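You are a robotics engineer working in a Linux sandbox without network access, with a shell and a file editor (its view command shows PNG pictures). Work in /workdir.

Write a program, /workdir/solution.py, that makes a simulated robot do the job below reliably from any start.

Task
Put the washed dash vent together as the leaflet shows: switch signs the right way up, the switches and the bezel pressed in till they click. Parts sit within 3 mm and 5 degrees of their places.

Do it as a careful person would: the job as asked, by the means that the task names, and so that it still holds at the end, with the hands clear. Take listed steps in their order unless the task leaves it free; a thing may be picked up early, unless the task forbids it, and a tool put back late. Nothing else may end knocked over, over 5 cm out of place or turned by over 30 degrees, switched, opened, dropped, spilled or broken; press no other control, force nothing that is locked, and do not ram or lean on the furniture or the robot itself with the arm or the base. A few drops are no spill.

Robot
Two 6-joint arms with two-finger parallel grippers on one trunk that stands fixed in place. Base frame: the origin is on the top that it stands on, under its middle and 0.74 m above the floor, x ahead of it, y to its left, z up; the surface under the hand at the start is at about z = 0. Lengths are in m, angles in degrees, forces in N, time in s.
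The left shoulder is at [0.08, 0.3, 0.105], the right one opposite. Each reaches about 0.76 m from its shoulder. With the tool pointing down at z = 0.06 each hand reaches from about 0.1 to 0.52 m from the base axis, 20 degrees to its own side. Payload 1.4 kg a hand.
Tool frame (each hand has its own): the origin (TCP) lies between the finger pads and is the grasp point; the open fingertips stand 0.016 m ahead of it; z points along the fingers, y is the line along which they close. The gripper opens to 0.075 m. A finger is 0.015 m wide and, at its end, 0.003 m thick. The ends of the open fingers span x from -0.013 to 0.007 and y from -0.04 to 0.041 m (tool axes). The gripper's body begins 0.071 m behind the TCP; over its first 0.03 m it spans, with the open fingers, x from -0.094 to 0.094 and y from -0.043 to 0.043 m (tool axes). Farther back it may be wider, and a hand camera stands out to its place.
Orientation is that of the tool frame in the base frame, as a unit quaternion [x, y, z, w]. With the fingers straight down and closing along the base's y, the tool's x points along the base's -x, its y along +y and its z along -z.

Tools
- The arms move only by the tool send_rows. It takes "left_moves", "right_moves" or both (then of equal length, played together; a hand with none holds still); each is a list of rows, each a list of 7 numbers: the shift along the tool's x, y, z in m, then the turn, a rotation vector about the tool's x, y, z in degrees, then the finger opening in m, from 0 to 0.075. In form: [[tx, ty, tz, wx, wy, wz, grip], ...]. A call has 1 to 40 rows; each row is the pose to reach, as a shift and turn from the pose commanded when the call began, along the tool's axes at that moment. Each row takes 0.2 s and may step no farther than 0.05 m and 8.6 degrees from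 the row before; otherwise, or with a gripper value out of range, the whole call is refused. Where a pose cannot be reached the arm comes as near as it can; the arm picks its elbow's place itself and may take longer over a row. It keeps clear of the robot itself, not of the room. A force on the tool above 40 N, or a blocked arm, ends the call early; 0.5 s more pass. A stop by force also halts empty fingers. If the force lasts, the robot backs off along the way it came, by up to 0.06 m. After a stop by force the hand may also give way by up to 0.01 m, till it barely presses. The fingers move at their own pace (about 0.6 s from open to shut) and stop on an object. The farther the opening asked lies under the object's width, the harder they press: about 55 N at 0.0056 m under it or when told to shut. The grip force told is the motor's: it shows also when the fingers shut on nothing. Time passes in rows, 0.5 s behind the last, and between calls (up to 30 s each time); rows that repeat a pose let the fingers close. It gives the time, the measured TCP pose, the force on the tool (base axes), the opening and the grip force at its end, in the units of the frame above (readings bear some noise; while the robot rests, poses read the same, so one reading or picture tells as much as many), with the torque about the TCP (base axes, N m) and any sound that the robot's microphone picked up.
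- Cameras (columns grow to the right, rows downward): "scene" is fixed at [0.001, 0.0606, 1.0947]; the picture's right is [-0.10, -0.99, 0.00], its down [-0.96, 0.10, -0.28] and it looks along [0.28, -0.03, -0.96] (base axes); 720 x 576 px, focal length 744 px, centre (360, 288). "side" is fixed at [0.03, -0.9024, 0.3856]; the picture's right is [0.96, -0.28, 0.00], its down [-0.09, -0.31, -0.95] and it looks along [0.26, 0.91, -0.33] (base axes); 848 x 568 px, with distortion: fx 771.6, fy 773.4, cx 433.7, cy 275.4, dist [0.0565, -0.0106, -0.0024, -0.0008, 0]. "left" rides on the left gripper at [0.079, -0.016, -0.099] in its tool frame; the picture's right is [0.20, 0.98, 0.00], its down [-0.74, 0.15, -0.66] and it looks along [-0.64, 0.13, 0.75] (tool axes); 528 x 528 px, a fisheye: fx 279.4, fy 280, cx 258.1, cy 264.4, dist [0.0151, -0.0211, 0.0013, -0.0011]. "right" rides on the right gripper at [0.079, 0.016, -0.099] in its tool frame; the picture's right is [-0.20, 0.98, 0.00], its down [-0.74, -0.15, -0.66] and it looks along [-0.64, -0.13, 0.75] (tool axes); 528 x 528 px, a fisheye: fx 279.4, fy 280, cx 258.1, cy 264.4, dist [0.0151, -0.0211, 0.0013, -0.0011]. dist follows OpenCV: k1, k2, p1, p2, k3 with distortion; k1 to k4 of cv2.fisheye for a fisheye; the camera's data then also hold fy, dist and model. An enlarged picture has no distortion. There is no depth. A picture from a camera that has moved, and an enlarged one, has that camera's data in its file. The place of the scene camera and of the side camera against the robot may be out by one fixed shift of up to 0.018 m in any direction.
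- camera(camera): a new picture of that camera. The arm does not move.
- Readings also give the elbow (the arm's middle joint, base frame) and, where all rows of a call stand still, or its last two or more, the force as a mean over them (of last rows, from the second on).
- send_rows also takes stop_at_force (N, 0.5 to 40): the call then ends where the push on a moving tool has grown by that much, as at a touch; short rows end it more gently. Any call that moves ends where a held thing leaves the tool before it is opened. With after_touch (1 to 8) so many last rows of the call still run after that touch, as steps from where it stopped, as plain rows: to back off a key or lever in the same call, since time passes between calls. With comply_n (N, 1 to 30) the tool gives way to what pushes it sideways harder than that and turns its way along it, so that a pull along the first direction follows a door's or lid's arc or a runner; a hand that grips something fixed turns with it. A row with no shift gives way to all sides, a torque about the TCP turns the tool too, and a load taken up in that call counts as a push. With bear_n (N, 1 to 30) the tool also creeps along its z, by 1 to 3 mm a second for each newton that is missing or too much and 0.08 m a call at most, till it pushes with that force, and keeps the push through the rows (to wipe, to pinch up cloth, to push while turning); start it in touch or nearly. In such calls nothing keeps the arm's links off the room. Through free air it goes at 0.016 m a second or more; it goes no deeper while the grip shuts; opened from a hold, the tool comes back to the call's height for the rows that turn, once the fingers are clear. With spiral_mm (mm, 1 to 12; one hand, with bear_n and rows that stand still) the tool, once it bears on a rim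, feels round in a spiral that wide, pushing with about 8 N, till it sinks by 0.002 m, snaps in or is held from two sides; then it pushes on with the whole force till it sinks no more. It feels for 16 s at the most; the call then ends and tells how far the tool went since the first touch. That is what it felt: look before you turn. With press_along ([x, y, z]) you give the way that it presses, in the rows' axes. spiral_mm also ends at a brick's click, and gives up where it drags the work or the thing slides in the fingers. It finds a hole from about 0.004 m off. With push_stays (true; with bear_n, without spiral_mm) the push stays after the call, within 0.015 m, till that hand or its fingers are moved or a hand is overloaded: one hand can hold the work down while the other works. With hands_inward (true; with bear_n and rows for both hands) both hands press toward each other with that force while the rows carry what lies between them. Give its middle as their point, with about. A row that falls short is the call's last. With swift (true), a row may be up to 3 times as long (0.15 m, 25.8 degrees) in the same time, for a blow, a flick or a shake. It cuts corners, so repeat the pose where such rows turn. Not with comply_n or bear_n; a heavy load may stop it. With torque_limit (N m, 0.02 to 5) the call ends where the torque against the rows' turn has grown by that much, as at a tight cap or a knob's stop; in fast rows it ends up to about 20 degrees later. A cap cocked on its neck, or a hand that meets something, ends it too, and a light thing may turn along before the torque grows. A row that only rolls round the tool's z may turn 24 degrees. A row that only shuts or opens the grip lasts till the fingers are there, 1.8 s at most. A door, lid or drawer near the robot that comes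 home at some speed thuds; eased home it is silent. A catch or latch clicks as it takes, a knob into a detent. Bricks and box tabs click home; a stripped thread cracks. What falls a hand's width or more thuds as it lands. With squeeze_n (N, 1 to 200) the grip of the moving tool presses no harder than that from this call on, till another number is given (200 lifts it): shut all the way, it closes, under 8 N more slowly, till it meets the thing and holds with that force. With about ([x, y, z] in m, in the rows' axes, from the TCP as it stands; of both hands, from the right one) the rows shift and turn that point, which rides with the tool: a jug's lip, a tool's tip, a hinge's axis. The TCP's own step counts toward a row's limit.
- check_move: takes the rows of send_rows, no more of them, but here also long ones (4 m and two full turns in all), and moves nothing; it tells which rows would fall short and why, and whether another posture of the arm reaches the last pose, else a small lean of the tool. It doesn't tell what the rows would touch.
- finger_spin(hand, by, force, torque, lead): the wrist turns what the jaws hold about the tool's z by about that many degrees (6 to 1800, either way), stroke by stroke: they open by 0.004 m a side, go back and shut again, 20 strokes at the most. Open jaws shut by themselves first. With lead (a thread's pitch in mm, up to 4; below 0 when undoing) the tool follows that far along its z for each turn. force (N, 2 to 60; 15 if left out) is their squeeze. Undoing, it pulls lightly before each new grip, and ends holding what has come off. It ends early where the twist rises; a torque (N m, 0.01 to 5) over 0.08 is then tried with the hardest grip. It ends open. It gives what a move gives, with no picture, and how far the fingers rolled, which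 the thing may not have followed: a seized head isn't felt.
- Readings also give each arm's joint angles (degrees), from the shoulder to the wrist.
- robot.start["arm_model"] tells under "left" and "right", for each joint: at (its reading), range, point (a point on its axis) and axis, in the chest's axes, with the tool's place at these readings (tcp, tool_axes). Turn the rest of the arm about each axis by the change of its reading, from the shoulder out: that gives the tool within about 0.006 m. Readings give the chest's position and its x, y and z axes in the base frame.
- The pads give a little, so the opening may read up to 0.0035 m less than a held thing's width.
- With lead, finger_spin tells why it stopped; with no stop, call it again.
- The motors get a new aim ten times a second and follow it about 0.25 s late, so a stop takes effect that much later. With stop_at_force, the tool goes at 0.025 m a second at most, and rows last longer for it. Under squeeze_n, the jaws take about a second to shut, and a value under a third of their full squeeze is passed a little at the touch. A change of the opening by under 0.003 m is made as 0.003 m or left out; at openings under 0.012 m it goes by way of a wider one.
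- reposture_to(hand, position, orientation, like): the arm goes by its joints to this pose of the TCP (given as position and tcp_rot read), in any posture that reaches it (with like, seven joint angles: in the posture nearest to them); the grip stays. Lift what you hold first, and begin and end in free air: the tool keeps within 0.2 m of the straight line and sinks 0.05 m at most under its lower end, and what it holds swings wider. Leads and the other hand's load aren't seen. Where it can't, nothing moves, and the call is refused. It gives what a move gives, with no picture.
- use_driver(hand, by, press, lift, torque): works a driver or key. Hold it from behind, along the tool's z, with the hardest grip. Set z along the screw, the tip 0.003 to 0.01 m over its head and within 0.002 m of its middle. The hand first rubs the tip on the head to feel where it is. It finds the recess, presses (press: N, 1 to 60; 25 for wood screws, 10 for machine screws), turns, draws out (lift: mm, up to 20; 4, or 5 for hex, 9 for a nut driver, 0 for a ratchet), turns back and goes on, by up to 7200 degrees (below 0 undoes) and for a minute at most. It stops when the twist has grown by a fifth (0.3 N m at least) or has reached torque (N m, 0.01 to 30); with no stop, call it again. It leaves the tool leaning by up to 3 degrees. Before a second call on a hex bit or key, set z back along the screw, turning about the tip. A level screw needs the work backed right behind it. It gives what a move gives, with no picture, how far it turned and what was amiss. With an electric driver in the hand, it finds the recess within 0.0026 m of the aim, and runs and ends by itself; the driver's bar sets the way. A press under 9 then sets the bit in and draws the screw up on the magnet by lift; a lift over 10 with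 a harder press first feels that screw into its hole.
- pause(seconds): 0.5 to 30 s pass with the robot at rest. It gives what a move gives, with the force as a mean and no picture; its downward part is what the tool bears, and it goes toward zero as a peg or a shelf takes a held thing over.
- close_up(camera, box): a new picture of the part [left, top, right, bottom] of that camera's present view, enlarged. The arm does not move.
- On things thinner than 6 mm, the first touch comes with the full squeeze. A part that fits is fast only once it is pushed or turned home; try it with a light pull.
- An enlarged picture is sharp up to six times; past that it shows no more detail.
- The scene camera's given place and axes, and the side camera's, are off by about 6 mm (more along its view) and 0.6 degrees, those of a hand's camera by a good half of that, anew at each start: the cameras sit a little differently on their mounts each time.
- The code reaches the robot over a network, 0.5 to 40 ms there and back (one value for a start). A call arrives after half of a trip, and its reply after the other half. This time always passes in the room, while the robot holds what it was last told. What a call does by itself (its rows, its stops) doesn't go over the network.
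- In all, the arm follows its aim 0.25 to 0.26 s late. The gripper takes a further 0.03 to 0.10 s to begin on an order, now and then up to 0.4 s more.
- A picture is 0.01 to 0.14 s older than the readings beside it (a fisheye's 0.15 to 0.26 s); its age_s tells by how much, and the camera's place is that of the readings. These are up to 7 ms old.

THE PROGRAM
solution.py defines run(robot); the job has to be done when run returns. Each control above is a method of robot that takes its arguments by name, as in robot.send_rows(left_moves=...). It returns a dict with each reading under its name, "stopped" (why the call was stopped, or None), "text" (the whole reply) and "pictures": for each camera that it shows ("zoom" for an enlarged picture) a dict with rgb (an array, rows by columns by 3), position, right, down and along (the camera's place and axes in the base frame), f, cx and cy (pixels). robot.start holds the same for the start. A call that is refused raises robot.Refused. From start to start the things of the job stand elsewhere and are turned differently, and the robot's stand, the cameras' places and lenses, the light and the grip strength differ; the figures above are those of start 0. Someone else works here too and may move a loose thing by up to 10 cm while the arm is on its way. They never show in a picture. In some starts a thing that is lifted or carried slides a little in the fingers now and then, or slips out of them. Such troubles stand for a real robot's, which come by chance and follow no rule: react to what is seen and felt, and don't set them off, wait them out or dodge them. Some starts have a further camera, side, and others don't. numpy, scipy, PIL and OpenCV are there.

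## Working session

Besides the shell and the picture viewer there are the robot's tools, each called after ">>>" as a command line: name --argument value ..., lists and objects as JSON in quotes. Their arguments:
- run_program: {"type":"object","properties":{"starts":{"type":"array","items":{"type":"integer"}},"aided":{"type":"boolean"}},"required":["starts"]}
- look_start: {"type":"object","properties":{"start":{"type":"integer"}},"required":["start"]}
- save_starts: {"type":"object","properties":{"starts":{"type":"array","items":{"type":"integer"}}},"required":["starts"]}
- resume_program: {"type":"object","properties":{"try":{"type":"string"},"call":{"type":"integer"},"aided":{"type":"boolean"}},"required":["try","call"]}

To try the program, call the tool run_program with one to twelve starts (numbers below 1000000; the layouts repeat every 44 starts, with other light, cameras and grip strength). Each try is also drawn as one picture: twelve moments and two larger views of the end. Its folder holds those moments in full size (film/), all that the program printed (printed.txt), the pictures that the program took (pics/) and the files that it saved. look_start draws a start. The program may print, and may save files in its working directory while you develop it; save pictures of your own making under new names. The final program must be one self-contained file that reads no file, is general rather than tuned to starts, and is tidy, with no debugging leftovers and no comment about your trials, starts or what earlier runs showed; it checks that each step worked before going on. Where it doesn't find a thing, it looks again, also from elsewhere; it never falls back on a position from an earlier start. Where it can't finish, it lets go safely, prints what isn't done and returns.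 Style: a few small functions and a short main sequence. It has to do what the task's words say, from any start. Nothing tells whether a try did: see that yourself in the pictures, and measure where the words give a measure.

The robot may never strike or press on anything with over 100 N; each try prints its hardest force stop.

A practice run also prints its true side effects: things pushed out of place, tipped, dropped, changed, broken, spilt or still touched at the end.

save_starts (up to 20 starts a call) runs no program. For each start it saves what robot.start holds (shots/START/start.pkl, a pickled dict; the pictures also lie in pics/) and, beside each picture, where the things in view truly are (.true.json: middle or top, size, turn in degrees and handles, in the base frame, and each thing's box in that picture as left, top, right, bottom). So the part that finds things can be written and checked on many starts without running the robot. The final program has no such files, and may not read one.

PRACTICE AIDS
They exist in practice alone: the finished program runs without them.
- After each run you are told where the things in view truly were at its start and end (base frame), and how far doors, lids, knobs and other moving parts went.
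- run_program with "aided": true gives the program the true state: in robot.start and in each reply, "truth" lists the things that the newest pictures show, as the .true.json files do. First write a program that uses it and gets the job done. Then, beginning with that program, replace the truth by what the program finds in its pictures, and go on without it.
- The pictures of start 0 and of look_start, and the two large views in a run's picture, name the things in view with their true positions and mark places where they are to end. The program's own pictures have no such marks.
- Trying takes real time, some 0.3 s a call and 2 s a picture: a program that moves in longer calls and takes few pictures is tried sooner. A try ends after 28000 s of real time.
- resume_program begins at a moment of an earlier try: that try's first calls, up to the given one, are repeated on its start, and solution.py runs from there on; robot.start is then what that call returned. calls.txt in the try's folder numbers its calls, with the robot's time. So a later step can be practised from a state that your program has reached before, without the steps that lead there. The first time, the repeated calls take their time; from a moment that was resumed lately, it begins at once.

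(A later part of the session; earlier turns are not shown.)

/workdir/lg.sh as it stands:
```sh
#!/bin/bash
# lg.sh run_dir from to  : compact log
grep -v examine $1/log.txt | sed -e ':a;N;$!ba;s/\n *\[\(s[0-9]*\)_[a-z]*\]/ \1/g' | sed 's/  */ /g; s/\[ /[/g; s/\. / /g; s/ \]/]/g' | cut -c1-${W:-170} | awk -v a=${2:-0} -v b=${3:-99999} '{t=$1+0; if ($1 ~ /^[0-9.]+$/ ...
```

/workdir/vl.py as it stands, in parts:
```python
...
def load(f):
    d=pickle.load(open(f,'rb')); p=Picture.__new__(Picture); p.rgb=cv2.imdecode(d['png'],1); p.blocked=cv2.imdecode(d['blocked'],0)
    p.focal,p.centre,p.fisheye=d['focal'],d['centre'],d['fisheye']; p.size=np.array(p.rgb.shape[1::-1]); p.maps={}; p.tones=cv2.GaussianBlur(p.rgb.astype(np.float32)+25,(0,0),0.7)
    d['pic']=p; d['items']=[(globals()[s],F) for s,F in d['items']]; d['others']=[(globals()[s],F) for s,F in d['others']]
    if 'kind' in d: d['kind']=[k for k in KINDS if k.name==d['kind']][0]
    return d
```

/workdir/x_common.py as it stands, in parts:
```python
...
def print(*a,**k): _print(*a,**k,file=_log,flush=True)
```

>>> run_program --starts '[0,1,2,3,4,5]' --aided true

```text
start 0: the program ran to its end; ended at 2479 s after 1403 calls; force stops 0; side effects: none; picture: runs/029_start0/film.png
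truly, at the start (base frame, m): short vane middle [0.24, -0.245, 0.016], turned -90.0 degrees; short vane middle [0.272, -0.245, 0.016], turned -90.0 degrees; short vane middle [0.304, -0.245, 0.016], turned -90.0 degrees; short vane middle [0.336, -0.245, 0.016], turned -90.0 degrees; long vane middle [0.25, 0.305, 0.017], turned -90.0 degrees; long vane middle [0.282, 0.305, 0.017], turned -90.0 degrees; long vane middle [0.346, 0.305, 0.017], turned -90.0 degrees; long vane middle [0.41, 0.305, 0.017], turned -90.0 degrees; slider vane middle [0.045, 0.116, 0.004], turned 163.0 degrees; slider vane middle [0.512, 0.361, 0.004], turned -80.0 degrees; vent thumbwheel middle [0.184, -0.027, 0.015], turned -65.0 degrees; vent thumbwheel middle [0.125, -0.254, 0.015], turned -21.0 degrees; hazard switch middle [0.491, -0.252, 0.014], turned 159.0 degrees; demister switch middle [0.302, -0.417, 0.014], turned 41.0 degrees; lock switch middle [0.431, -0.153, 0.014], turned -171.0 degrees; vent bezel middle [0.412, 0.044, 0.009], turned -89.0 degrees
truly, at the end (base frame, m): short vane middle [0.269, 0.116, 0.031], turned 180.0 degrees; short vane middle [0.27, 0.078, 0.031], turned 180.0 degrees; short vane middle [0.27, -0.018, 0.031], turned 0.0 degrees; short vane middle [0.269, -0.056, 0.031], turned 0.0 degrees; long vane middle [0.293, -0.037, 0.06], turned -90.0 degrees; long vane middle [0.247, -0.038, 0.06], turned -90.0 degrees; long vane middle [0.247, 0.097, 0.06], turned -90.0 degrees; long vane middle [0.293, 0.096, 0.06], turned -90.0 degrees; slider vane middle [0.27, 0.098, 0.063], turned 90.0 degrees; slider vane middle [0.276, -0.038, 0.068], turned 83.0 degrees; vent thumbwheel middle [0.27, 0.161, 0.062], turned 90.0 degrees; vent thumbwheel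 middle [0.27, -0.101, 0.062], turned 90.0 degrees; hazard switch middle [0.297, 0.03, 0.066], turned -90.0 degrees; demister switch middle [0.27, 0.03, 0.066], turned -90.0 degrees; lock switch middle [0.243, 0.03, 0.066], turned -90.0 degrees; vent bezel middle [0.27, 0.03, 0.074], turned -90.0 degrees
setback: the left hand has no room at the slider vane
setback: the right hand missed the thumbwheel
setback: the right arm fell short (None)
setback: the thumbwheel doesn't go in
setback: the thumbwheel doesn't go in
setback: the thumbwheel doesn't go in
setback: the thumbwheel doesn't go in
setback: the thumbwheel doesn't go in
setback: the thumbwheel doesn't lie in the fingers as it should
setback: the thumbwheel doesn't lie in the fingers as it should
setback: the hazard switch doesn't go in
setback: the bezel is not to be seen on the housing
setback: the bezel is not where it was
setback: the bezel is not to be seen on the housing
setback: the bezel is not where it was
setback: the bezel is not to be seen on the housing
setback: the bezel is not to be seen on the housing
setback: no bezel is to be seen
setback: the bezel doesn't go in
setback: the bezel is not where it was
setback: the bezel is not where it was
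setback: the bezel is not to be seen on the housing
setback: no bezel is to be seen
not done: bezel

start 1: the program ran to its end; ended at 2693 s after 1295 calls; force stops 0; side effects: none; picture: runs/029_start1/film.png
truly, at the start (base frame, m): short vane middle [0.24, -0.245, 0.016], turned -90.0 degrees; short vane middle [0.272, -0.245, 0.016], turned -90.0 degrees; short vane middle [0.304, -0.245, 0.016], turned -90.0 degrees; short vane middle [0.336, -0.245, 0.016], turned -90.0 degrees; long vane middle [0.25, 0.305, 0.017], turned -90.0 degrees; long vane middle [0.282, 0.305, 0.017], turned -90.0 degrees; long vane middle [0.346, 0.305, 0.017], turned -90.0 degrees; long vane middle [0.41, 0.305, 0.017], turned -90.0 degrees; slider vane middle [0.484, 0.371, 0.004], turned -5.0 degrees; slider vane middle [0.494, 0.3, 0.004], turned 34.0 degrees; vent thumbwheel middle [0.553, -0.334, 0.015], turned -55.0 degrees; vent thumbwheel middle [0.424, -0.417, 0.015], turned 134.0 degrees; hazard switch middle [0.53, -0.247, 0.014], turned 131.0 degrees; demister switch middle [0.422, -0.345, 0.014], turned -143.0 degrees; lock switch middle [0.52, -0.138, 0.014], turned -95.0 degrees; vent bezel middle [0.446, 0.055, 0.009], turned -83.0 degrees
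truly, at the end (base frame, m): short vane middle [0.269, 0.116, 0.031], turned 180.0 degrees; short vane middle [0.27, 0.078, 0.031], turned 180.0 degrees; short vane middle [0.27, -0.018, 0.031], turned -180.0 degrees; short vane middle [0.27, -0.056, 0.031], turned -180.0 degrees; long vane middle [0.247, 0.097, 0.06], turned -90.0 degrees; long vane middle [0.247, -0.037, 0.06], turned -90.0 degrees; long vane middle [0.293, -0.036, 0.06], turned 90.0 degrees; long vane middle [0.293, 0.096, 0.06], turned 90.0 degrees; slider vane middle [0.27, -0.036, 0.063], turned 90.0 degrees; slider vane middle [0.27, 0.098, 0.063], turned 90.0 degrees; vent thumbwheel middle [0.27, -0.102, 0.062], turned -90.0 degrees; vent thumbwheel middle [0.27, 0.161, 0.062], turned 91.0 degrees; hazard switch middle [0.297, 0.03, 0.066], turned -90.0 degrees; demister switch middle [0.27, 0.03, 0.066], turned -90.0 degrees; lock switch middle [0.243, 0.03, 0.066], turned -90.0 degrees; vent bezel middle [0.27, 0.03, 0.067], turned -90.0 degrees
setback: the thumbwheel doesn't lie in the fingers as it should
setback: the thumbwheel doesn't lie in the fingers as it should
setback: the thumbwheel doesn't lie in the fingers as it should
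setback: the right hand has no room at the thumbwheel
setback: the bezel is not to be seen on the housing
setback: the bezel is not where it was
setback: no bezel is to be seen
setback: the bezel is not to be seen on the housing
setback: no bezel is to be seen
setback: no bezel is to be seen
setback: the bezel is not to be seen on the housing
setback: no bezel is to be seen
setback: no bezel is to be seen
setback: no bezel is to be seen
setback: no bezel is to be seen
setback: no bezel is to be seen
not done: bezel

start 2: the program ran to its end; ended at 2010 s after 1077 calls; force stops 0; side effects: none; picture: runs/029_start2/film.png
truly, at the start (base frame, m): short vane middle [0.19, -0.395, 0.016], turned -90.0 degrees; short vane middle [0.222, -0.395, 0.016], turned -90.0 degrees; short vane middle [0.254, -0.395, 0.016], turned -90.0 degrees; short vane middle [0.286, -0.395, 0.016], turned -90.0 degrees; long vane middle [0.2, 0.155, 0.017], turned -90.0 degrees; long vane middle [0.232, 0.155, 0.017], turned -90.0 degrees; long vane middle [0.296, 0.155, 0.017], turned -90.0 degrees; long vane middle [0.36, 0.155, 0.017], turned -90.0 degrees; slider vane middle [0.447, 0.211, 0.004], turned -20.0 degrees; slider vane middle [0.416, 0.101, 0.004], turned 49.0 degrees; vent thumbwheel middle [0.441, -0.308, 0.015], turned -135.0 degrees; vent thumbwheel middle [0.483, -0.192, 0.015], turned -2.0 degrees; hazard switch middle [0.385, -0.395, 0.016], turned -90.0 degrees; demister switch middle [0.549, -0.448, 0.014], turned -73.0 degrees; lock switch middle [0.547, -0.358, 0.014], turned 25.0 degrees; vent bezel middle [0.37, -0.12, 0.009], turned -90.0 degrees
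truly, at the end (base frame, m): short vane middle [0.219, -0.034, 0.031], turned 0.0 degrees; short vane middle [0.22, -0.168, 0.031], turned 0.0 degrees; short vane middle [0.22, -0.072, 0.031], turned 0.0 degrees; short vane middle [0.22, -0.206, 0.031], turned 0.0 degrees; long vane middle [0.197, -0.052, 0.06], turned -90.0 degrees; long vane middle [0.197, -0.187, 0.06], turned -90.0 degrees; long vane middle [0.243, -0.188, 0.06], turned -90.0 degrees; long vane middle [0.243, -0.052, 0.06], turned -90.0 degrees; slider vane middle [0.22, -0.052, 0.063], turned 90.0 degrees; slider vane middle [0.22, -0.188, 0.063], turned 90.0 degrees; vent thumbwheel middle [0.22, 0.01, 0.062], turned -91.0 degrees; vent thumbwheel middle [0.22, -0.251, 0.062], turned -91.0 degrees; hazard switch middle [0.247, -0.12, 0.066], turned -90.0 degrees; demister switch middle [0.22, -0.12, 0.066], turned -90.0 degrees; lock switch middle [0.193, -0.12, 0.066], turned -90.0 degrees; vent bezel middle [0.22, -0.12, 0.067], turned -90.0 degrees
setback: the thumbwheel doesn't lie in the fingers as it should
setback: the thumbwheel doesn't lie in the fingers as it should
setback: the thumbwheel doesn't lie in the fingers as it should
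setback: the bezel is not to be seen on the housing
setback: the bezel is not where it was
setback: no bezel is to be seen
setback: the bezel is not where it was
setback: the bezel is not where it was
setback: no bezel is to be seen
setback: no bezel is to be seen
setback: no bezel is to be seen
setback: the bezel is not where it was
setback: the right hand missed the bezel
setback: the bezel is not to be seen on the housing
setback: the bezel is not where it was
not done: bezel

start 3: the program ran to its end; ended at 1476 s after 982 calls; force stops 0; side effects: none; picture: runs/029_start3/film.png
truly, at the start (base frame, m): short vane middle [0.24, -0.395, 0.016], turned -90.0 degrees; short vane middle [0.272, -0.395, 0.016], turned -90.0 degrees; short vane middle [0.304, -0.395, 0.016], turned -90.0 degrees; short vane middle [0.336, -0.395, 0.016], turned -90.0 degrees; long vane middle [0.25, 0.155, 0.017], turned -90.0 degrees; long vane middle [0.282, 0.155, 0.017], turned -90.0 degrees; long vane middle [0.346, 0.155, 0.017], turned -90.0 degrees; long vane middle [0.41, 0.155, 0.017], turned -90.0 degrees; slider vane middle [0.117, -0.011, 0.004], turned -40.0 degrees; slider vane middle [0.509, 0.214, 0.004], turned -24.0 degrees; vent thumbwheel middle [0.507, -0.433, 0.015], turned 148.0 degrees; vent thumbwheel middle [0.137, -0.412, 0.015], turned -15.0 degrees; hazard switch middle [0.435, -0.395, 0.016], turned -90.0 degrees; demister switch middle [0.499, -0.523, 0.014], turned 144.0 degrees; lock switch middle [0.4, -0.302, 0.014], turned 159.0 degrees; vent bezel middle [0.415, -0.096, 0.009], turned -95.0 degrees
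truly, at the end (base frame, m): short vane middle [0.27, -0.034, 0.031], turned 0.0 degrees; short vane middle [0.27, -0.168, 0.031], turned 0.0 degrees; short vane middle [0.271, -0.072, 0.031], turned 0.0 degrees; short vane middle [0.27, -0.206, 0.031], turned 0.0 degrees; long vane middle [0.247, -0.053, 0.06], turned -90.0 degrees; long vane middle [0.305, -0.048, 0.065], turned -98.0 degrees; long vane middle [0.293, -0.186, 0.06], turned -90.0 degrees; long vane middle [0.293, -0.052, 0.06], turned 90.0 degrees; slider vane middle [0.27, -0.187, 0.063], turned 90.0 degrees; slider vane middle [0.27, -0.053, 0.063], turned 90.0 degrees; vent thumbwheel middle [0.507, -0.433, 0.015], turned 148.0 degrees; vent thumbwheel middle [0.137, -0.412, 0.015], turned -15.0 degrees; hazard switch middle [0.435, -0.395, 0.016], turned -90.0 degrees; demister switch middle [0.499, -0.523, 0.014], turned 144.0 degrees; lock switch middle [0.4, -0.302, 0.014], turned 159.0 degrees; vent bezel middle [0.415, -0.096, 0.009], turned -95.0 degrees
setback: the long vane is not to be seen on the housing
setback: the long vane doesn't go in
setback: the long vane doesn't go in
setback: the long vane doesn't go in
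setback: the long vane doesn't go in
setback: the long vane doesn't go in
setback: the long vane doesn't go in
setback: the left hand missed the long vane
setback: the right hand has no room at the long vane
setback: no grip gets the long vane to its place
setback: no grip gets the long vane to its place
setback: no grip gets the long vane to its place
setback: no grip gets the long vane to its place
setback: no grip gets the long vane to its place
setback: no grip gets the long vane to its place
setback: no grip gets the long vane to its place
setback: no grip gets the long vane to its place
setback: no grip gets the long vane to its place
setback: no grip gets the long vane to its place
setback: no grip gets the long vane to its place
not done: long vane, thumbwheel, thumbwheel, hazard switch, demister switch, lock switch, bezel

start 4: the program ran to its end; ended at 3108 s after 1547 calls; force stops 0; side effects: none; picture: runs/029_start4/film.png
truly, at the start (base frame, m): short vane middle [0.24, -0.245, 0.016], turned -90.0 degrees; short vane middle [0.272, -0.245, 0.016], turned -90.0 degrees; short vane middle [0.304, -0.245, 0.016], turned -90.0 degrees; short vane middle [0.336, -0.245, 0.016], turned -90.0 degrees; long vane middle [0.25, 0.305, 0.017], turned -90.0 degrees; long vane middle [0.282, 0.305, 0.017], turned -90.0 degrees; long vane middle [0.346, 0.305, 0.017], turned -90.0 degrees; long vane middle [0.41, 0.305, 0.017], turned -90.0 degrees; slider vane middle [0.339, 0.446, 0.004], turned -140.0 degrees; slider vane middle [0.067, 0.131, 0.004], turned -96.0 degrees; vent thumbwheel middle [0.502, -0.224, 0.015], turned 176.0 degrees; vent thumbwheel middle [0.122, -0.196, 0.015], turned -155.0 degrees; hazard switch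 middle [0.601, -0.209, 0.014], turned -20.0 degrees; demister switch middle [0.435, -0.297, 0.016], turned -90.0 degrees; lock switch middle [0.511, -0.127, 0.014], turned -178.0 degrees; vent bezel middle [0.424, 0.054, 0.009], turned -88.0 degrees
truly, at the end (base frame, m): short vane middle [0.27, 0.116, 0.031], turned 180.0 degrees; short vane middle [0.27, -0.018, 0.031], turned 180.0 degrees; short vane middle [0.27, -0.056, 0.031], turned 0.0 degrees; short vane middle [0.27, 0.078, 0.031], turned 180.0 degrees; long vane middle [0.247, 0.097, 0.06], turned -90.0 degrees; long vane middle [0.293, 0.097, 0.06], turned -90.0 degrees; long vane middle [0.247, -0.037, 0.06], turned 90.0 degrees; long vane middle [0.293, -0.036, 0.06], turned 90.0 degrees; slider vane middle [0.27, -0.038, 0.063], turned 90.0 degrees; slider vane middle [0.27, 0.098, 0.063], turned 90.0 degrees; vent thumbwheel middle [0.27, -0.101, 0.062], turned -90.0 degrees; vent thumbwheel middle [0.27, 0.161, 0.062], turned -89.0 degrees; hazard switch middle [0.297, 0.03, 0.066], turned -90.0 degrees; demister switch middle [0.27, 0.03, 0.066], turned -90.0 degrees; lock switch middle [0.243, 0.03, 0.066], turned -90.0 degrees; vent bezel middle [0.27, 0.03, 0.067], turned -90.0 degrees
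setback: the right hand missed the short vane
setback: the left hand missed the slider vane
setback: the left hand missed the slider vane
setback: the thumbwheel doesn't go in
setback: the thumbwheel doesn't go in
setback: the thumbwheel doesn't go in
setback: the right hand has no room at the hazard switch
setback: the hazard switch is not where it was
setback: the hazard switch doesn't go in
setback: the hazard switch doesn't go in
setback: the lock switch doesn't go in
setback: the bezel is not to be seen on the housing
setback: no bezel is to be seen
setback: the bezel is not where it was
setback: no bezel is to be seen
setback: no bezel is to be seen
setback: the bezel is not where it was
setback: the bezel is not to be seen on the housing
setback: the bezel is not to be seen on the housing
setback: no bezel is to be seen
setback: no bezel is to be seen
setback: the bezel is not to be seen on the housing
setback: the bezel is not where it was
not done: bezel

start 5: the program ran to its end; ended at 3080 s after 1539 calls; force stops 0; side effects: none; picture: runs/029_start5/film.png
truly, at the start (base frame, m): short vane middle [0.24, -0.245, 0.016], turned -90.0 degrees; short vane middle [0.272, -0.245, 0.016], turned -90.0 degrees; short vane middle [0.304, -0.245, 0.016], turned -90.0 degrees; short vane middle [0.336, -0.245, 0.016], turned -90.0 degrees; long vane middle [0.25, 0.305, 0.017], turned -90.0 degrees; long vane middle [0.282, 0.305, 0.017], turned -90.0 degrees; long vane middle [0.346, 0.305, 0.017], turned -90.0 degrees; long vane middle [0.41, 0.305, 0.017], turned -90.0 degrees; slider vane middle [0.138, 0.202, 0.004], turned -110.0 degrees; slider vane middle [0.214, 0.396, 0.004], turned 174.0 degrees; vent thumbwheel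 middle [0.598, -0.304, 0.015], turned 5.0 degrees; vent thumbwheel middle [0.337, -0.362, 0.015], turned 63.0 degrees; hazard switch middle [0.547, -0.22, 0.014], turned -17.0 degrees; demister switch middle [0.513, -0.289, 0.014], turned -115.0 degrees; lock switch middle [0.484, -0.179, 0.014], turned -126.0 degrees; vent bezel middle [0.421, 0.018, 0.009], turned -97.0 degrees
truly, at the end (base frame, m): short vane middle [0.27, 0.078, 0.031], turned 180.0 degrees; short vane middle [0.27, 0.116, 0.031], turned -180.0 degrees; short vane middle [0.27, -0.056, 0.031], turned -180.0 degrees; short vane middle [0.27, -0.018, 0.031], turned 0.0 degrees; long vane middle [0.247, -0.037, 0.06], turned -90.0 degrees; long vane middle [0.293, -0.038, 0.06], turned -90.0 degrees; long vane middle [0.247, 0.098, 0.06], turned -90.0 degrees; long vane middle [0.293, 0.097, 0.06], turned 90.0 degrees; slider vane middle [0.27, 0.098, 0.063], turned 90.0 degrees; slider vane middle [0.27, -0.038, 0.063], turned 90.0 degrees; vent thumbwheel middle [0.27, -0.1, 0.062], turned 91.0 degrees; vent thumbwheel middle [0.27, 0.161, 0.062], turned -90.0 degrees; hazard switch middle [0.297, 0.03, 0.066], turned -90.0 degrees; demister switch middle [0.27, 0.03, 0.066], turned -90.0 degrees; lock switch middle [0.243, 0.03, 0.066], turned -90.0 degrees; vent bezel middle [0.27, 0.03, 0.067], turned -90.0 degrees
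setback: the right hand has no room at the thumbwheel
setback: the thumbwheel doesn't go in
setback: the thumbwheel doesn't lie in the fingers as it should
setback: the thumbwheel doesn't go in
setback: the thumbwheel doesn't lie in the fingers as it should
setback: the thumbwheel doesn't go in
setback: the thumbwheel doesn't go in
setback: the thumbwheel doesn't go in
setback: the thumbwheel doesn't go in
setback: the bezel is not to be seen on the housing
setback: no bezel is to be seen
setback: no bezel is to be seen
setback: the bezel is not where it was
setback: the bezel is not where it was
setback: the bezel is not where it was
setback: the bezel is not where it was
setback: the bezel is not where it was
setback: no bezel is to be seen
setback: the bezel is not where it was
setback: the bezel is not where it was
setback: no bezel is to be seen
not done: bezel
```

```bash
cd /workdir; for s in 0 1 2 3 4 5; do echo == $s; grep -E ' done | FAILED' runs/029_start$s/log.txt | awk '{printf "%s:%d(%d) ", $3,$1,$5}'; echo; done; for s in 0 1 2 3 4 5; do grep -h inspect runs/029_start$s/log.txt | grep -v '\[s' | sed 's/  */ /g; s/\[ /[/g; s/\. / /g' | awk -v s=$s '{print s,$0}' ; done > v/insp.txt; python3 - <<'EOF'
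import re,collections
R=collections.defaultdict(list)
for l in open('/workdir/v/insp.txt'):
    m=re.match(r'(\d+) +([\d.]+) inspect (.*) seat ([\d.]+) ([\d.]+) (\d+) .* astray ([\d.]+) ([\d.]+) (\d+) .*err \[(.*)\] tilt (\d+)',l)
    if not m: print('?',l[:100]); continue
    err=[float(v) for v in m[10].split()]; ok=max(map(abs,err))<2.6 and (int(m[11])<10 or 'wheel' in m[3])
    R[m[3],ok].append('%s/%s'%(m[4][1:],m[5][1:])+('' if ok else '(%s@%s n%s a%s/%s e%s t%s)'%(m[1],m[2],m[6],m[7][1:],m[8][1:],err,m[11])))
for k in sorted(R): print(k,' '.join(sorted(R[k])))
EOF
```

```text
== 0
0:208(216) 1:272(271) 2:316(310) 3:356(343) 4:482(438) 5:560(502) 6:607(540) 7:643(573) 8:680(605) 9:721(642) 10:762(678) 11:1188(1055) 12:1347(1189) 13:1443(1265) 14:1522(1326) 15:2471(2175) 
== 1
0:86(93) 1:124(134) 2:159(172) 3:195(206) 4:301(293) 5:373(354) 6:428(394) 7:463(426) 8:573(519) 9:627(564) 10:709(631) 11:812(721) 12:889(790) 13:945(835) 14:995(878) 15:2685(2136) 
== 2
0:93(106) 1:136(150) 2:177(192) 3:215(230) 4:322(326) 5:409(395) 6:456(432) 7:504(468) 8:555(516) 9:592(553) 10:628(586) 11:757(713) 12:800(752) 13:851(800) 14:964(903) 15:2000(1732) 
== 3
0:88(92) 1:128(133) 2:168(175) 3:207(212) 4:300(288) 5:397(364) 6:1151(1196) 7:1225(1254) 8:1392(1407) 9:1469(1492) 
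== 4
0:105(115) 1:148(163) 2:190(204) 3:258(265) 4:445(409) 5:548(497) 6:597(536) 7:632(568) 8:674(607) 9:718(648) 10:874(786) 11:995(897) 12:1322(1170) 13:1402(1231) 14:1565(1359) 15:3101(2574) 
== 5
0:93(98) 1:145(153) 2:190(200) 3:227(237) 4:334(320) 5:419(390) 6:469(428) 7:505(460) 8:546(496) 9:584(531) 10:751(679) 11:1150(1053) 12:1226(1112) 13:1287(1166) 14:1338(1212) 15:3071(2499) 
? 0 1587.1 SETBACK Setback('the bezel is not to be seen on the housing') [('persist', 1787), ('install
? 0 1661.9 SETBACK Setback('the bezel is not to be seen on the housing') [('persist', 1787), ('install
? 0 1763.3 SETBACK Setback('the bezel is not to be seen on the housing') [('persist', 1787), ('install
? 0 1811.7 SETBACK Setback('the bezel is not to be seen on the housing') [('persist', 1787), ('install
? 0 2297.1 SETBACK Setback('the bezel is not to be seen on the housing') [('persist', 1787), ('install
? 1 1070.4 SETBACK Setback('the bezel is not to be seen on the housing') [('persist', 1787), ('install
? 1 1482.4 SETBACK Setback('the bezel is not to be seen on the housing') [('persist', 1787), ('install
? 1 1841.7 SETBACK Setback('the bezel is not to be seen on the housing') [('persist', 1787), ('install
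? 2 1018.7 SETBACK Setback('the bezel is not to be seen on the housing') [('persist', 1787), ('install
? 2 1936.8 SETBACK Setback('the bezel is not to be seen on the housing') [('persist', 1787), ('install
? 3  497.4 SETBACK Setback('the long vane is not to be seen on the housing') [('persist', 1787), ('ins
? 4 1628.9 SETBACK Setback('the bezel is not to be seen on the housing') [('persist', 1787), ('install
? 4 2506.2 SETBACK Setback('the bezel is not to be seen on the housing') [('persist', 1787), ('install
? 4 2586.4 SETBACK Setback('the bezel is not to be seen on the housing') [('persist', 1787), ('install
? 4 3034.6 SETBACK Setback('the bezel is not to be seen on the housing') [('persist', 1787), ('install
? 5 1409.6 SETBACK Setback('the bezel is not to be seen on the housing') [('persist', 1787), ('install
('bezel', False) .00/.00(0@1564.2 n0 a.00/.00 e[1.0, 0.0, -8.0] t8) .00/.00(0@1582.5 n0 a.00/.00 e[1.0, 0.0, -8.0] t8) .00/.00(0@1587.1 n0 a.00/.00 e[1.0, 0.0, -8.0] t8) .00/.00(0@1609.0 n0 a.56/.39 e[1.0, 0.0, -8.0] t8) .00/.00(0@1615.3 n0 a.00/.00 e[1.0, 0.0, -8.0] t8) .00/.00(0@1621.5 n0 a.72/.49 e[1.0, 0.0, -8.0] t8) .00/.00(0@1636.5 n0 a.00/.00 e[1.0, 0.0, -8.0] t8) .00/.00(0@1642.1 n0 a.00/.00 e[1.0, 0.0, -8.0] t8) .00/.00(0@1661.9 n0 a.00/.00 e[1.0, 0.0, -8.0] t8) .00/.00(0@1683.7 n0 a.48/.40 e[1.0, 0.0, -8.0] t8) .00/.00(0@1690.3 n0 a.65/.51 e[1.0, 0.0, -8.0] t8) .00/.00(0@1710.5 n0 a.73/.48 e[1.0, 0.0, -8.0] t8) .00/.00(0@1737.3 n0 a.48/.37 e[1.0, 0.0, -8.0] t8) .00/.00(0@1757.2 n0 a.00/.00 e[1.0, 0.0, -8.0] t8) .00/.00(0@1763.3 n0 a.00/.00 e[1.0, 0.0, -8.0] t8) .00/.00(0@1785.2 n0 a.50/.46 e[1.0, 0.0, -8.0] t8) .00/.00(0@1791.5 n0 a.63/.48 e[1.0, 0.0, -8.0] t8) .00/.00(0@1811.7 n0 a.00/.00 e[1.0, 0.0, -8.0] t8) .00/.00(0@2007.3 n0 a.75/.61 e[1.0, 0.0, -8.0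] t8) .00/.00(0@2187.6 n0 a.69/.61 e[0.0, 0.0, -7.0] t5) .00/.00(0@2216.5 n0 a.63/.54 e[0.0, 0.0, -7.0] t5) .00/.00(0@2235.1 n0 a.64/.55 e[0.0, 0.0, -7.0] t5) .00/.00(0@2239.9 n0 a.69/.63 e[0.0, 0.0, -7.0] t5) .00/.00(0@2271.3 n0 a.47/.38 e[0.0, 0.0, -7.0] t5) .00/.00(0@2290.0 n0 a.00/.00 e[0.0, 0.0, -7.0] t5) .00/.00(0@2297.1 n0 a.00/.00 e[0.0, 0.0, -7.0] t5)
('bezel', True) .00/.00 .00/.00 .00/.00 .00/.00 .00/.00 .00/.00 .00/.00 .00/.00 .00/.00 .00/.00 .00/.00 .00/.00 .00/.00 .00/.00 .00/.00 .00/.00 .00/.00 .00/.00 .00/.00 .00/.00 .00/.00 .00/.00 .00/.00 .00/.00 .00/.00 .00/.00 .00/.00 .00/.00 .00/.00 .00/.00 .00/.00 .00/.00
('demister switch', True) .83/.74 .89/.80 .89/.83 .90/.84 .94/.90
('hazard switch', True) .85/.79 .86/.78 .87/.81 .88/.80 .92/.90
('lock switch', True) .74/.70 .76/.67 .76/.72 .80/.77 .81/.78
('long vane', False) .35/.33(3@478.0 n247 a.68/.37 e[2.0, -6.0, -2.0] t14) .40/.37(3@497.4 n248 a.49/.44 e[2.0, -6.0, -2.0] t14) .42/.30(3@481.0 n227 a.48/.46 e[2.0, -6.0, -2.0] t14) .42/.34(1@526.4 n251 a.91/.86 e[0.0, -4.0, -6.0] t7)
('long vane', True) .77/.57 .81/.68 .84/.51 .84/.63 .84/.74 .86/.53 .86/.55 .87/.56 .88/.55 .88/.61 .88/.63 .89/.60 .89/.68 .89/.72 .90/.65 .90/.73 .90/.78 .91/.70 .91/.79 .91/.85 .93/.83 .93/.84 .95/.87
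('short vane', False) .24/.23(0@104.0 n205 a.77/.56 e[6.0, 1.0, -8.7] t26) .26/.22(0@169.3 n166 a.77/.68 e[6.0, 1.0, -8.7] t26) .46/.26(0@166.2 n205 a.00/.00 e[6.0, 1.0, -8.7] t26)
('short vane', True) .59/.29 .59/.44 .67/.38 .68/.40 .69/.29 .69/.35 .70/.33 .70/.33 .70/.34 .70/.38 .70/.41 .70/.41 .72/.37 .72/.48 .73/.37 .73/.45 .73/.47 .73/.53 .74/.39 .74/.41 .75/.49 .76/.42 .76/.44 .78/.49
('slider vane', False) .36/.31(4@397.5 n300 a.87/.82 e[0.0, 3.0, -5.8] t7)
('slider vane', True) .86/.76 .86/.77 .86/.78 .89/.72 .89/.81 .90/.77 .90/.83 .91/.83 .91/.84 .92/.79 .92/.84 .92/.85
('thumbwheel', True) .81/.66 .84/.73 .85/.75 .87/.77 .89/.82 .90/.81 .90/.82 .91/.87 .92/.86 .93/.90
```

```bash
cd /workdir; cat > tr.py <<'EOF'
# tr.py RUN name : changes in the truth of parts of that name that are on the housing
import sys,glob,pickle,numpy as np
prev=None
for f in sorted(glob.glob('runs/%s/s[0-9]*.pkl'%sys.argv[1])):
    d=pickle.load(open(f,'rb'))
    cur=sorted((t['name'][:4],*(np.array(t['centre'])*1000-d['W']).round().astype(int).tolist(),t['tilt'],t['yaw']) for t in d['truth'] if sys.argv[2] in t['name'] and 'centre' in t and abs(t['centre'][0]*1000-d['W'][0])<55 and abs(t['centre'][1]*1000-d['W'][1])<150 and t['centre'][2]<0.08)
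    new=[c for c in cur if not any(c[0]==p[0] and np.abs(np.array(c[1:5])-p[1:5]).max()<=2 for p in (prev or []))]
    if new: print(f.split('/')[-1][:-4],d['kind'],new)
    prev=(prev or [])+new
EOF
python3 tr.py 029_start0 vane | tail -22; python3 tr.py 029_start3 long | head -20
```

```text
s035_inspect short vane [('shor', 0, 48, 31, 0, 180.0)]
s041_hold short vane [('shor', 1, -48, 66, 2, 0.0)]
s042_inspect short vane [('shor', 0, -48, 31, 0, 0.0)]
s048_hold short vane [('shor', 0, -86, 67, 1, 0.0)]
s049_inspect short vane [('shor', -1, -86, 31, 0, 0.0)]
s062_hold slider vane [('slid', 0, 67, 69, 2, 90.0)]
s063_inspect slider vane [('slid', 0, 67, 63, 0, 90.0)]
s073_hold slider vane [('slid', 0, -68, 68, 0, 90.0)]
s074_inspect slider vane [('slid', 0, -68, 63, 8, 90.0)]
s080_hold long vane [('long', 23, 66, 62, 3, -90.0)]
s081_inspect long vane [('long', 23, 66, 60, 0, -90.0)]
s087_hold long vane [('long', -23, 66, 65, 1, -90.0)]
s088_inspect long vane [('long', -23, 67, 60, 0, -90.0)]
s094_hold long vane [('long', 23, -68, 69, 1, -89.0)]
s095_inspect long vane [('long', 23, -67, 60, 0, -90.0)]
s101_hold long vane [('long', -23, -68, 65, 1, -90.0)]
s102_inspect long vane [('long', -23, -68, 60, 0, -90.0)]
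s243_inspect bezel [('slid', 3, -67, 69, 6, 86.0)]
s270_hold bezel [('slid', 4, -68, 73, 0, 85.0)]
s275_hold bezel [('slid', 4, -68, 72, 6, 86.0)]
s278_hold bezel [('slid', 3, -68, 71, 3, 86.0)]
s285_inspect bezel [('slid', 6, -68, 68, 6, 83.0)]
s058_hold long vane [('long', 23, 66, 68, 2, -90.0)]
s060_hold long vane [('long', 23, 70, 69, 7, -89.0)]
s061_hold long vane [('long', 23, 70, 66, 7, -89.0)]
s063_hold long vane [('long', 24, 74, 66, 8, -89.0)]
s064_inspect long vane [('long', 21, 73, 62, 14, -93.0)]
s076_hold long vane [('long', 24, 74, 65, 12, -90.0)]
s078_hold long vane [('long', 24, 73, 61, 14, -90.0)]
s079_hold long vane [('long', 19, 84, 76, 15, -88.0), ('long', 27, 73, 62, 14, -84.0)]
s080_hold long vane [('long', 20, 79, 79, 3, -89.0)]
s082_hold long vane [('long', 20, 68, 78, 2, -89.0)]
s085_hold long vane [('long', 27, 67, 78, 2, -89.0)]
s088_hold long vane [('long', 22, 73, 62, 17, -90.0)]
s091_hold long vane [('long', 27, 67, 71, 2, -89.0)]
s104_hold long vane [('long', 20, 72, 79, 2, -90.0)]
s106_hold long vane [('long', 19, 66, 71, 1, -90.0)]
s110_hold long vane [('long', 25, 72, 59, 65, -101.0)]
s111_hold long vane [('long', 18, 70, 57, 77, -111.0)]
s144_hold long vane [('long', 17, 70, 57, 74, -113.0)]
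s157_hold long vane [('long', 15, 70, 57, 71, -115.0)]
s159_hold long vane [('long', 22, 65, 79, 1, -89.0)]
```

```bash
cd /workdir; W=200 ./lg.sh runs/029_start3 420 500 | grep -vE 'reach|locate|register|wider'; echo; W=200 ./lg.sh runs/029_start0 720 900 | grep -vE 'reach|locate|register' | head -70
```

```text
 421.6 hold 0.83 0.52 130 [-0.7 0.1 -0.3 -0.1 1.3 -0.4] op 3.1 TRUE [13 273 65.] err [0 1.9 -0.5] tilt 0/0 yaw -90 s055
 421.6 seat long vane left [23 67 80.] tool z [-0 -3.7 -9.3]
 424.5 hold 0.89 0.56 129 [0 0 0 0.1 0.1 -0] op 3.1 TRUE [20 66 102.] err [0.4 0.7 -0.5] tilt 2/0 yaw -90 s056
 424.5 aim off [-0.3 2.8 33.7 0 0.5 -0.1]
 434.3 hold 0.87 0.45 130 [0 0 0 0.1 0 -0] op 3.1 TRUE [19 67 88.] err [2.3 1.9 -0.8] tilt 1/0 yaw -91 s057
 434.3 aim off [0.8 3.6 19.8 0.4 -0.3 -0.6]
 436.8 hold 0.84 0.75 115 [-4.7 0.1 -0.4 0.9 -9.2 0.8] op 3.1 TRUE [23 66 68.] err [0.5 -4.6 1.8] tilt 2/9 yaw -90 s058
 436.8 aim off [-3.5 -0 1.7 0.4 9.4 -1]
 442.3 hold 0.82 0.32 116 [0.1 -0.1 0 0 -0 0.1] op 3.1 TRUE [23 71 87.] err [0.1 -4.3 0.2] tilt 8/0 yaw -89 s059
 442.3 aim off [-0.7 0.4 19.8 -0.1 -0 -0]
 444.7 hold 0.79 0.33 116 [0.1 0 0 -0.2 0 0.1] op 3.1 TRUE [23 70 69.] err [0.9 -4.2 0.8] tilt 7/0 yaw -89 s060
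 444.7 aim off [-1.3 0.1 2.2 -0.5 0.4 -0.6]
 446.4 hold 0.78 0.36 116 [0.1 -0 0 -0.1 0.1 0] op 3.1 TRUE [23 70 66.] err [-0.4 -5 0.9] tilt 7/0 yaw -89 s061
 446.4 aim off [-1.5 0.1 -1.3 -0.6 0.4 -0.7]
 450.9 hold 0.80 0.19 116 [0.2 0 0.1 0.2 -0.2 0] op 3.1 TRUE [23 72 87.] err [0.2 -3.9 0.3] tilt 8/0 yaw -89 s062
 450.9 aim off [-0.7 -0.1 20.3 0.2 0.4 -0.3]
 453.4 hold 0.78 0.51 117 [0.3 0.1 0.1 -0.2 -0.2 -0.1] op 3.1 TRUE [24 74 66.] err [-0.9 -4.8 -0.5] tilt 8/0 yaw -89 s063
 453.4 aim off [1 -0.7 -1.8 -0.2 0.1 0.1]
 478.0 inspect long vane seat 0.35 0.33 247 [-0.4 0.2 -0.2 -1.9 0.1 0.1] astray 0.68 0.37 246 [3.4 10 13.5 -4.2 -2.4 -9.6] TRUE [21 73 62.] err [2 -6 -2.] tilt 14/0 yaw -93 s064
 481.0 inspect long vane seat 0.42 0.30 227 [-0.1 0.3 -0.2 3.4 0.2 0] astray 0.48 0.46 265 [3.1 5.1 0.6 -19.6 -23.3 2.9] TRUE [21 73 62.] err [2 -6 -2.] tilt 14/0 yaw -93 s065
 497.4 inspect long vane seat 0.40 0.37 248 [-0 0.2 -0.1 0.2 0.3 0.2] astray 0.49 0.44 272 [2.5 -19.9 4.1 89.6 0.2 -3.1] TRUE [21 73 62.] err [2 -6 -2.] tilt 14/0 yaw -93 s066
 497.4 SETBACK Setback('the long vane is not to be seen on the housing') [('persist', 1787), ('install', 1761), ('is_home', 1740), ('inspect', 1496)]

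 721.8 inspect long vane seat 0.84 0.51 248 [-0.3 0.2 -0.4 -0.5 0 0.1] astray 0.85 0.61 250 [1.2 2.1 2.8 -1.3 0.2 0] TRUE [-23 -68 60.] err [0 1 0.] tilt 0/0 yaw -90 s102
 721.8 done 9 real 642
 721.8 state 488
 725.3 sight any 0.76 0.74 first 0.74 0.72
 725.3 sight thumbwheel 0.74 0.72 178 [1.1 0.4 -0.1 0.5 1.8 0] TRUE [-86 -57 15.] err [1.5 0.1 -0.1] tilt 0/2 yaw -65 s103
 725.3 pick thumbwheel left [-84.5 -56.9 14.9] width 9.0 tool z [-1.2 -0.6 -9.9] (0, 0)
 731.0 sight thumbwheel 0.77 0.74 163 [-1.3 -0.2 0.3 -0.7 0.8 0] TRUE [-86 -57 15.] err [0.2 -0.1 0.2] tilt 0/2 yaw -65 s104
 733.0 sight thumbwheel 0.78 0.76 122 [0.2 -0.2 0.7 0.2 -0.2 -0] TRUE [-86 -57 15.] err [0.4 -0.3 0.9] tilt 0/2 yaw -65 s105
 735.7 closed 8.1 of 9.0
 738.4 hold 0.76 0.72 84 [1.4 -0.1 0.5 0.4 -0.8 -0.3] op 8.1 TRUE [-85 -58 64.] err [-0.2 0.9 0.6] tilt 0/2 yaw -65 s106
 738.4 seat thumbwheel left [0 131 83.] tool z [1.6 0.1 -9.9]
 744.4 hold 0.89 0.83 83 [0.2 -0.1 -0.1 -0.3 -0 0.7] op 8.1 TRUE [2 127 113.] err [-0.6 -0.2 0.5] tilt 2/0 yaw 89 s107
 744.4 aim off [1.4 -4.3 30.4 -0.1 -0.3 -1.6]
 751.0 hold 0.89 0.76 81 [0.1 -0.1 -0.1 -0.1 -0.1 0.4] op 8.1 TRUE [1 131 91.] err [-0.9 -0.9 0] tilt 2/0 yaw 91 s108
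 751.0 aim off [0.3 -0.6 8.3 0.1 -0.3 -0.1]
 753.0 hold 0.86 0.74 82 [0 -0.1 0 -0.8 -0 0.3] op 8.1 TRUE [0 132 75.] err [-0.9 0.1 0.6] tilt 2/1 yaw 91 s109
 753.0 aim off [-1.2 0.5 -7.8 1 0.1 -0.1]
 754.9 hold wider 0.75 0.54 41 first 0.44 0.21
 754.9 hold 0.44 0.21 82 [0.1 -0.1 0 -0.8 0 0.2] op 8.1 TRUE [0 132 65.] err [-0.4 -1.1 0.1] tilt 2/0 yaw 91 s110
 754.9 aim off [-0.5 0.4 3.1 -0.1 -0.2 -0.4]
 762.1 inspect thumbwheel seat 0.85 0.75 82 [0.1 0.1 -0.3 -0.2 0.2 0.7] astray 0.88 0.78 79 [-1.3 2.4 3.1 2 -22.7 -0.2] TRUE [0 131 62.] err [0 0 0.] tilt 11/0 yaw 90 s111
 762.1 done 10 real 678
 762.1 state 519
 766.2 sight any 0.74 0.72 first 0.75 0.73
 766.2 sight thumbwheel 0.75 0.73 168 [0.2 1.4 1.5 0 0.2 -0.1] TRUE [-145 -284 15.] err [0.3 2 1.3] tilt 0/0 yaw -21 s112
 766.2 pick thumbwheel right [-144.7 -282 16.3] width 9.0 tool z [-1.8 -4.7 -8.7] (0, 0)
 784.9 sight thumbwheel 0.78 0.70 176 [-0.8 -1.8 0 -0.3 -0.2 0.1] TRUE [-145 -284 15.] err [-0.5 0.2 1.4] tilt 0/0 yaw -21 s113
 788.3 sight thumbwheel 0.83 0.77 162 [-0 0.1 -0.2 -0.1 0.1 -0.2] TRUE [-145 -284 15.] err [-0.5 0.3 1.2] tilt 0/0 yaw -21 s114
 793.7 closed 0.0 of 9.0
 794.6 SETBACK Setback('the right hand missed the thumbwheel') [('install', 1764), ('advance', 1729), ('pick', 1559), ('close_on', 1521)]
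 803.6 SETBACK Setback('the right arm fell short (None)') [('visit', 1287), ('park', 1283), ('go', 1279), ('travel', 836)]
 817.0 sight any 0.76 0.74 first 0.78 0.76
 817.0 sight thumbwheel 0.78 0.76 167 [1.1 2.3 1 0.1 0.3 -0] TRUE [-145 -284 15.] err [0.6 2.6 2.2] tilt 0/0 yaw -21 s115
 817.0 plan thumbwheel cost 11.3 first 9.8
 817.0 pick thumbwheel left [-144.4 -281.4 17.2] width 9.0 tool z [-1.8 -6.4 -7.5] (12, 20)
 821.6 sight any 0.69 0.63 first 0.69 0.63
 821.6 sight thumbwheel 0.69 0.63 183 [-0.7 -1.3 -1.1 0.1 -0 0.7] TRUE [-145 -284 15.] err [-0.1 1.3 1.1] tilt 0/0 yaw -21 s116
 825.8 sight thumbwheel 0.65 0.59 171 [-0 -1.6 -1.8 -0.4 0.7 0] TRUE [-145 -284 15.] err [-0.1 -0.2 -0.8] tilt 0/0 yaw -21 s117
 830.1 closed 8.1 of 9.0
 832.8 hold 0.78 0.72 70 [-2.6 -0 0.8 0.2 -0.6 -0.1] op 8.1 TRUE [-139 -285 61.] err [0.3 0.4 -0.6] tilt 18/12 yaw 0 s118
 832.8 seat thumbwheel left [0 -131 83.] tool z [5.2 0 -8.6]
 837.0 hold 0.88 0.83 65 [0.1 -0.2 -0 -0.4 0 1] op 8.1 TRUE [-3 -130 106.] err [0.2 -0.1 -0] tilt 21/2 yaw 89 s119
 837.0 aim off [-2.9 0.8 22.9 2.4 1 -1.6]
 846.9 hold 0.89 0.74 66 [0 -0.1 -0.2 -0.4 0 0.3] op 8.1 TRUE [1 -129 89.] err [-1 -1 1.] tilt 20/0 yaw 91 s120
 846.9 aim off [0.4 1.6 6.3 0.7 0 0.2]
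 848.7 hold 0.76 0.71 64 [0.1 -0.2 0 -1 0 -0] op 8.1 TRUE [1 -131 77.] err [-0.5 -0.7 0.4] tilt 20/0 yaw 91 s121
 848.7 aim off [0.2 -0.6 -5.9 0.9 0.2 0.5]
 850.6 hold wider 0.79 0.65 25 first 0.39 0.17
 850.6 hold 0.39 0.17 64 [0.1 -0 -0 -0.3 0.1 0.5] op 8.1 TRUE [1 -131 70.] err [-0.4 -0.9 0] tilt 20/0 yaw 90 s122
 850.6 aim off [0.4 -0.7 7.9 -0.3 -0.4 -0]
 860.2 hold 0.90 0.76 65 [0 0 -0.1 0.5 0 0.2] op 8.1 TRUE [0 -131 92.] err [0.1 0.3 0.1] tilt 20/0 yaw 90 s123
 860.2 aim off [-0 -0.1 9.3 -0.7 0.1 -0.3]
 862.1 hold 0.75 0.71 64 [0.1 0 -0.1 -0 0 0.1] op 8.1 TRUE [1 -130 75.] err [-2.1 -1.9 0.2] tilt 20/0 yaw 91 s124
 862.1 aim off [0.2 0.1 -7.8 -0.2 0.2 0.3]
 864.1 hold wider 0.92 0.83 28 first 0.45 0.18
 864.1 hold 0.45 0.18 64 [0 -0.2 -0 -1.4 -0 0] op 8.1 TRUE [1 -130 70.] err [-0.3 -0.5 1.1] tilt 19/1 yaw 90 s125
 864.1 aim off [0.2 0.2 8.1 -0.3 -0.8 -0.2]
 871.8 hold 0.91 0.78 64 [-0 0 -0.1 0.1 0 -0] op 8.1 TRUE [0 -131 89.] err [0.2 0.4 0.1] tilt 20/0 yaw 91 s126
 871.8 aim off [-0.7 -0.2 6.4 0.1 0.1 -0.2]
 873.6 hold wider 0.77 0.68 67 first 0.73 0.67
 873.6 hold 0.73 0.67 64 [0 -0.1 0 -0.4 0 -0.3] op 8.1 TRUE [0 -131 77.] err [-0.3 -0.9 -0.2] tilt 20/0 yaw 91 s127
 873.6 aim off [-0.4 -0.9 -6 0.1 0.1 0.3]
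 875.6 hold wider 0.86 0.76 26 first 0.42 0.27
 875.6 hold 0.42 0.27 66 [-0.2 0 -0.1 0.6 -0.1 -0.1] op 8.1 TRUE [0 -131 70.] err [-0.3 -0.2 0.8] tilt 20/0 yaw 90 s128
 875.6 aim off [-0.6 -0.2 8 -0.3 -0.3 -0.2]
 875.6 SETBACK Setback("the thumbwheel doesn't go in") [('install', 1764), ('advance', 1735), ('fit_in', 1665), ('feel_in', 1653)]
 879.9 put down thumbwheel [70 390 14.9]
 884.7 hold 0.85 0.74 67 [-0 0 -0.1 0.4 -0.1 -0.1] op 8.1 TRUE [74 392 63.] err [-0.5 0.7 0] tilt 20/0 yaw 30 s129
 896.3 sight any 0.80 0.71 first 0.80 0.71
 896.3 sight thumbwheel 0.80 0.71 168 [-4.1 4.9 0.8 0.1 -0.1 0.3] TRUE [66 395 15.] err [-0.1 -0.1 0.7] tilt 11/0 yaw 30 s130
```

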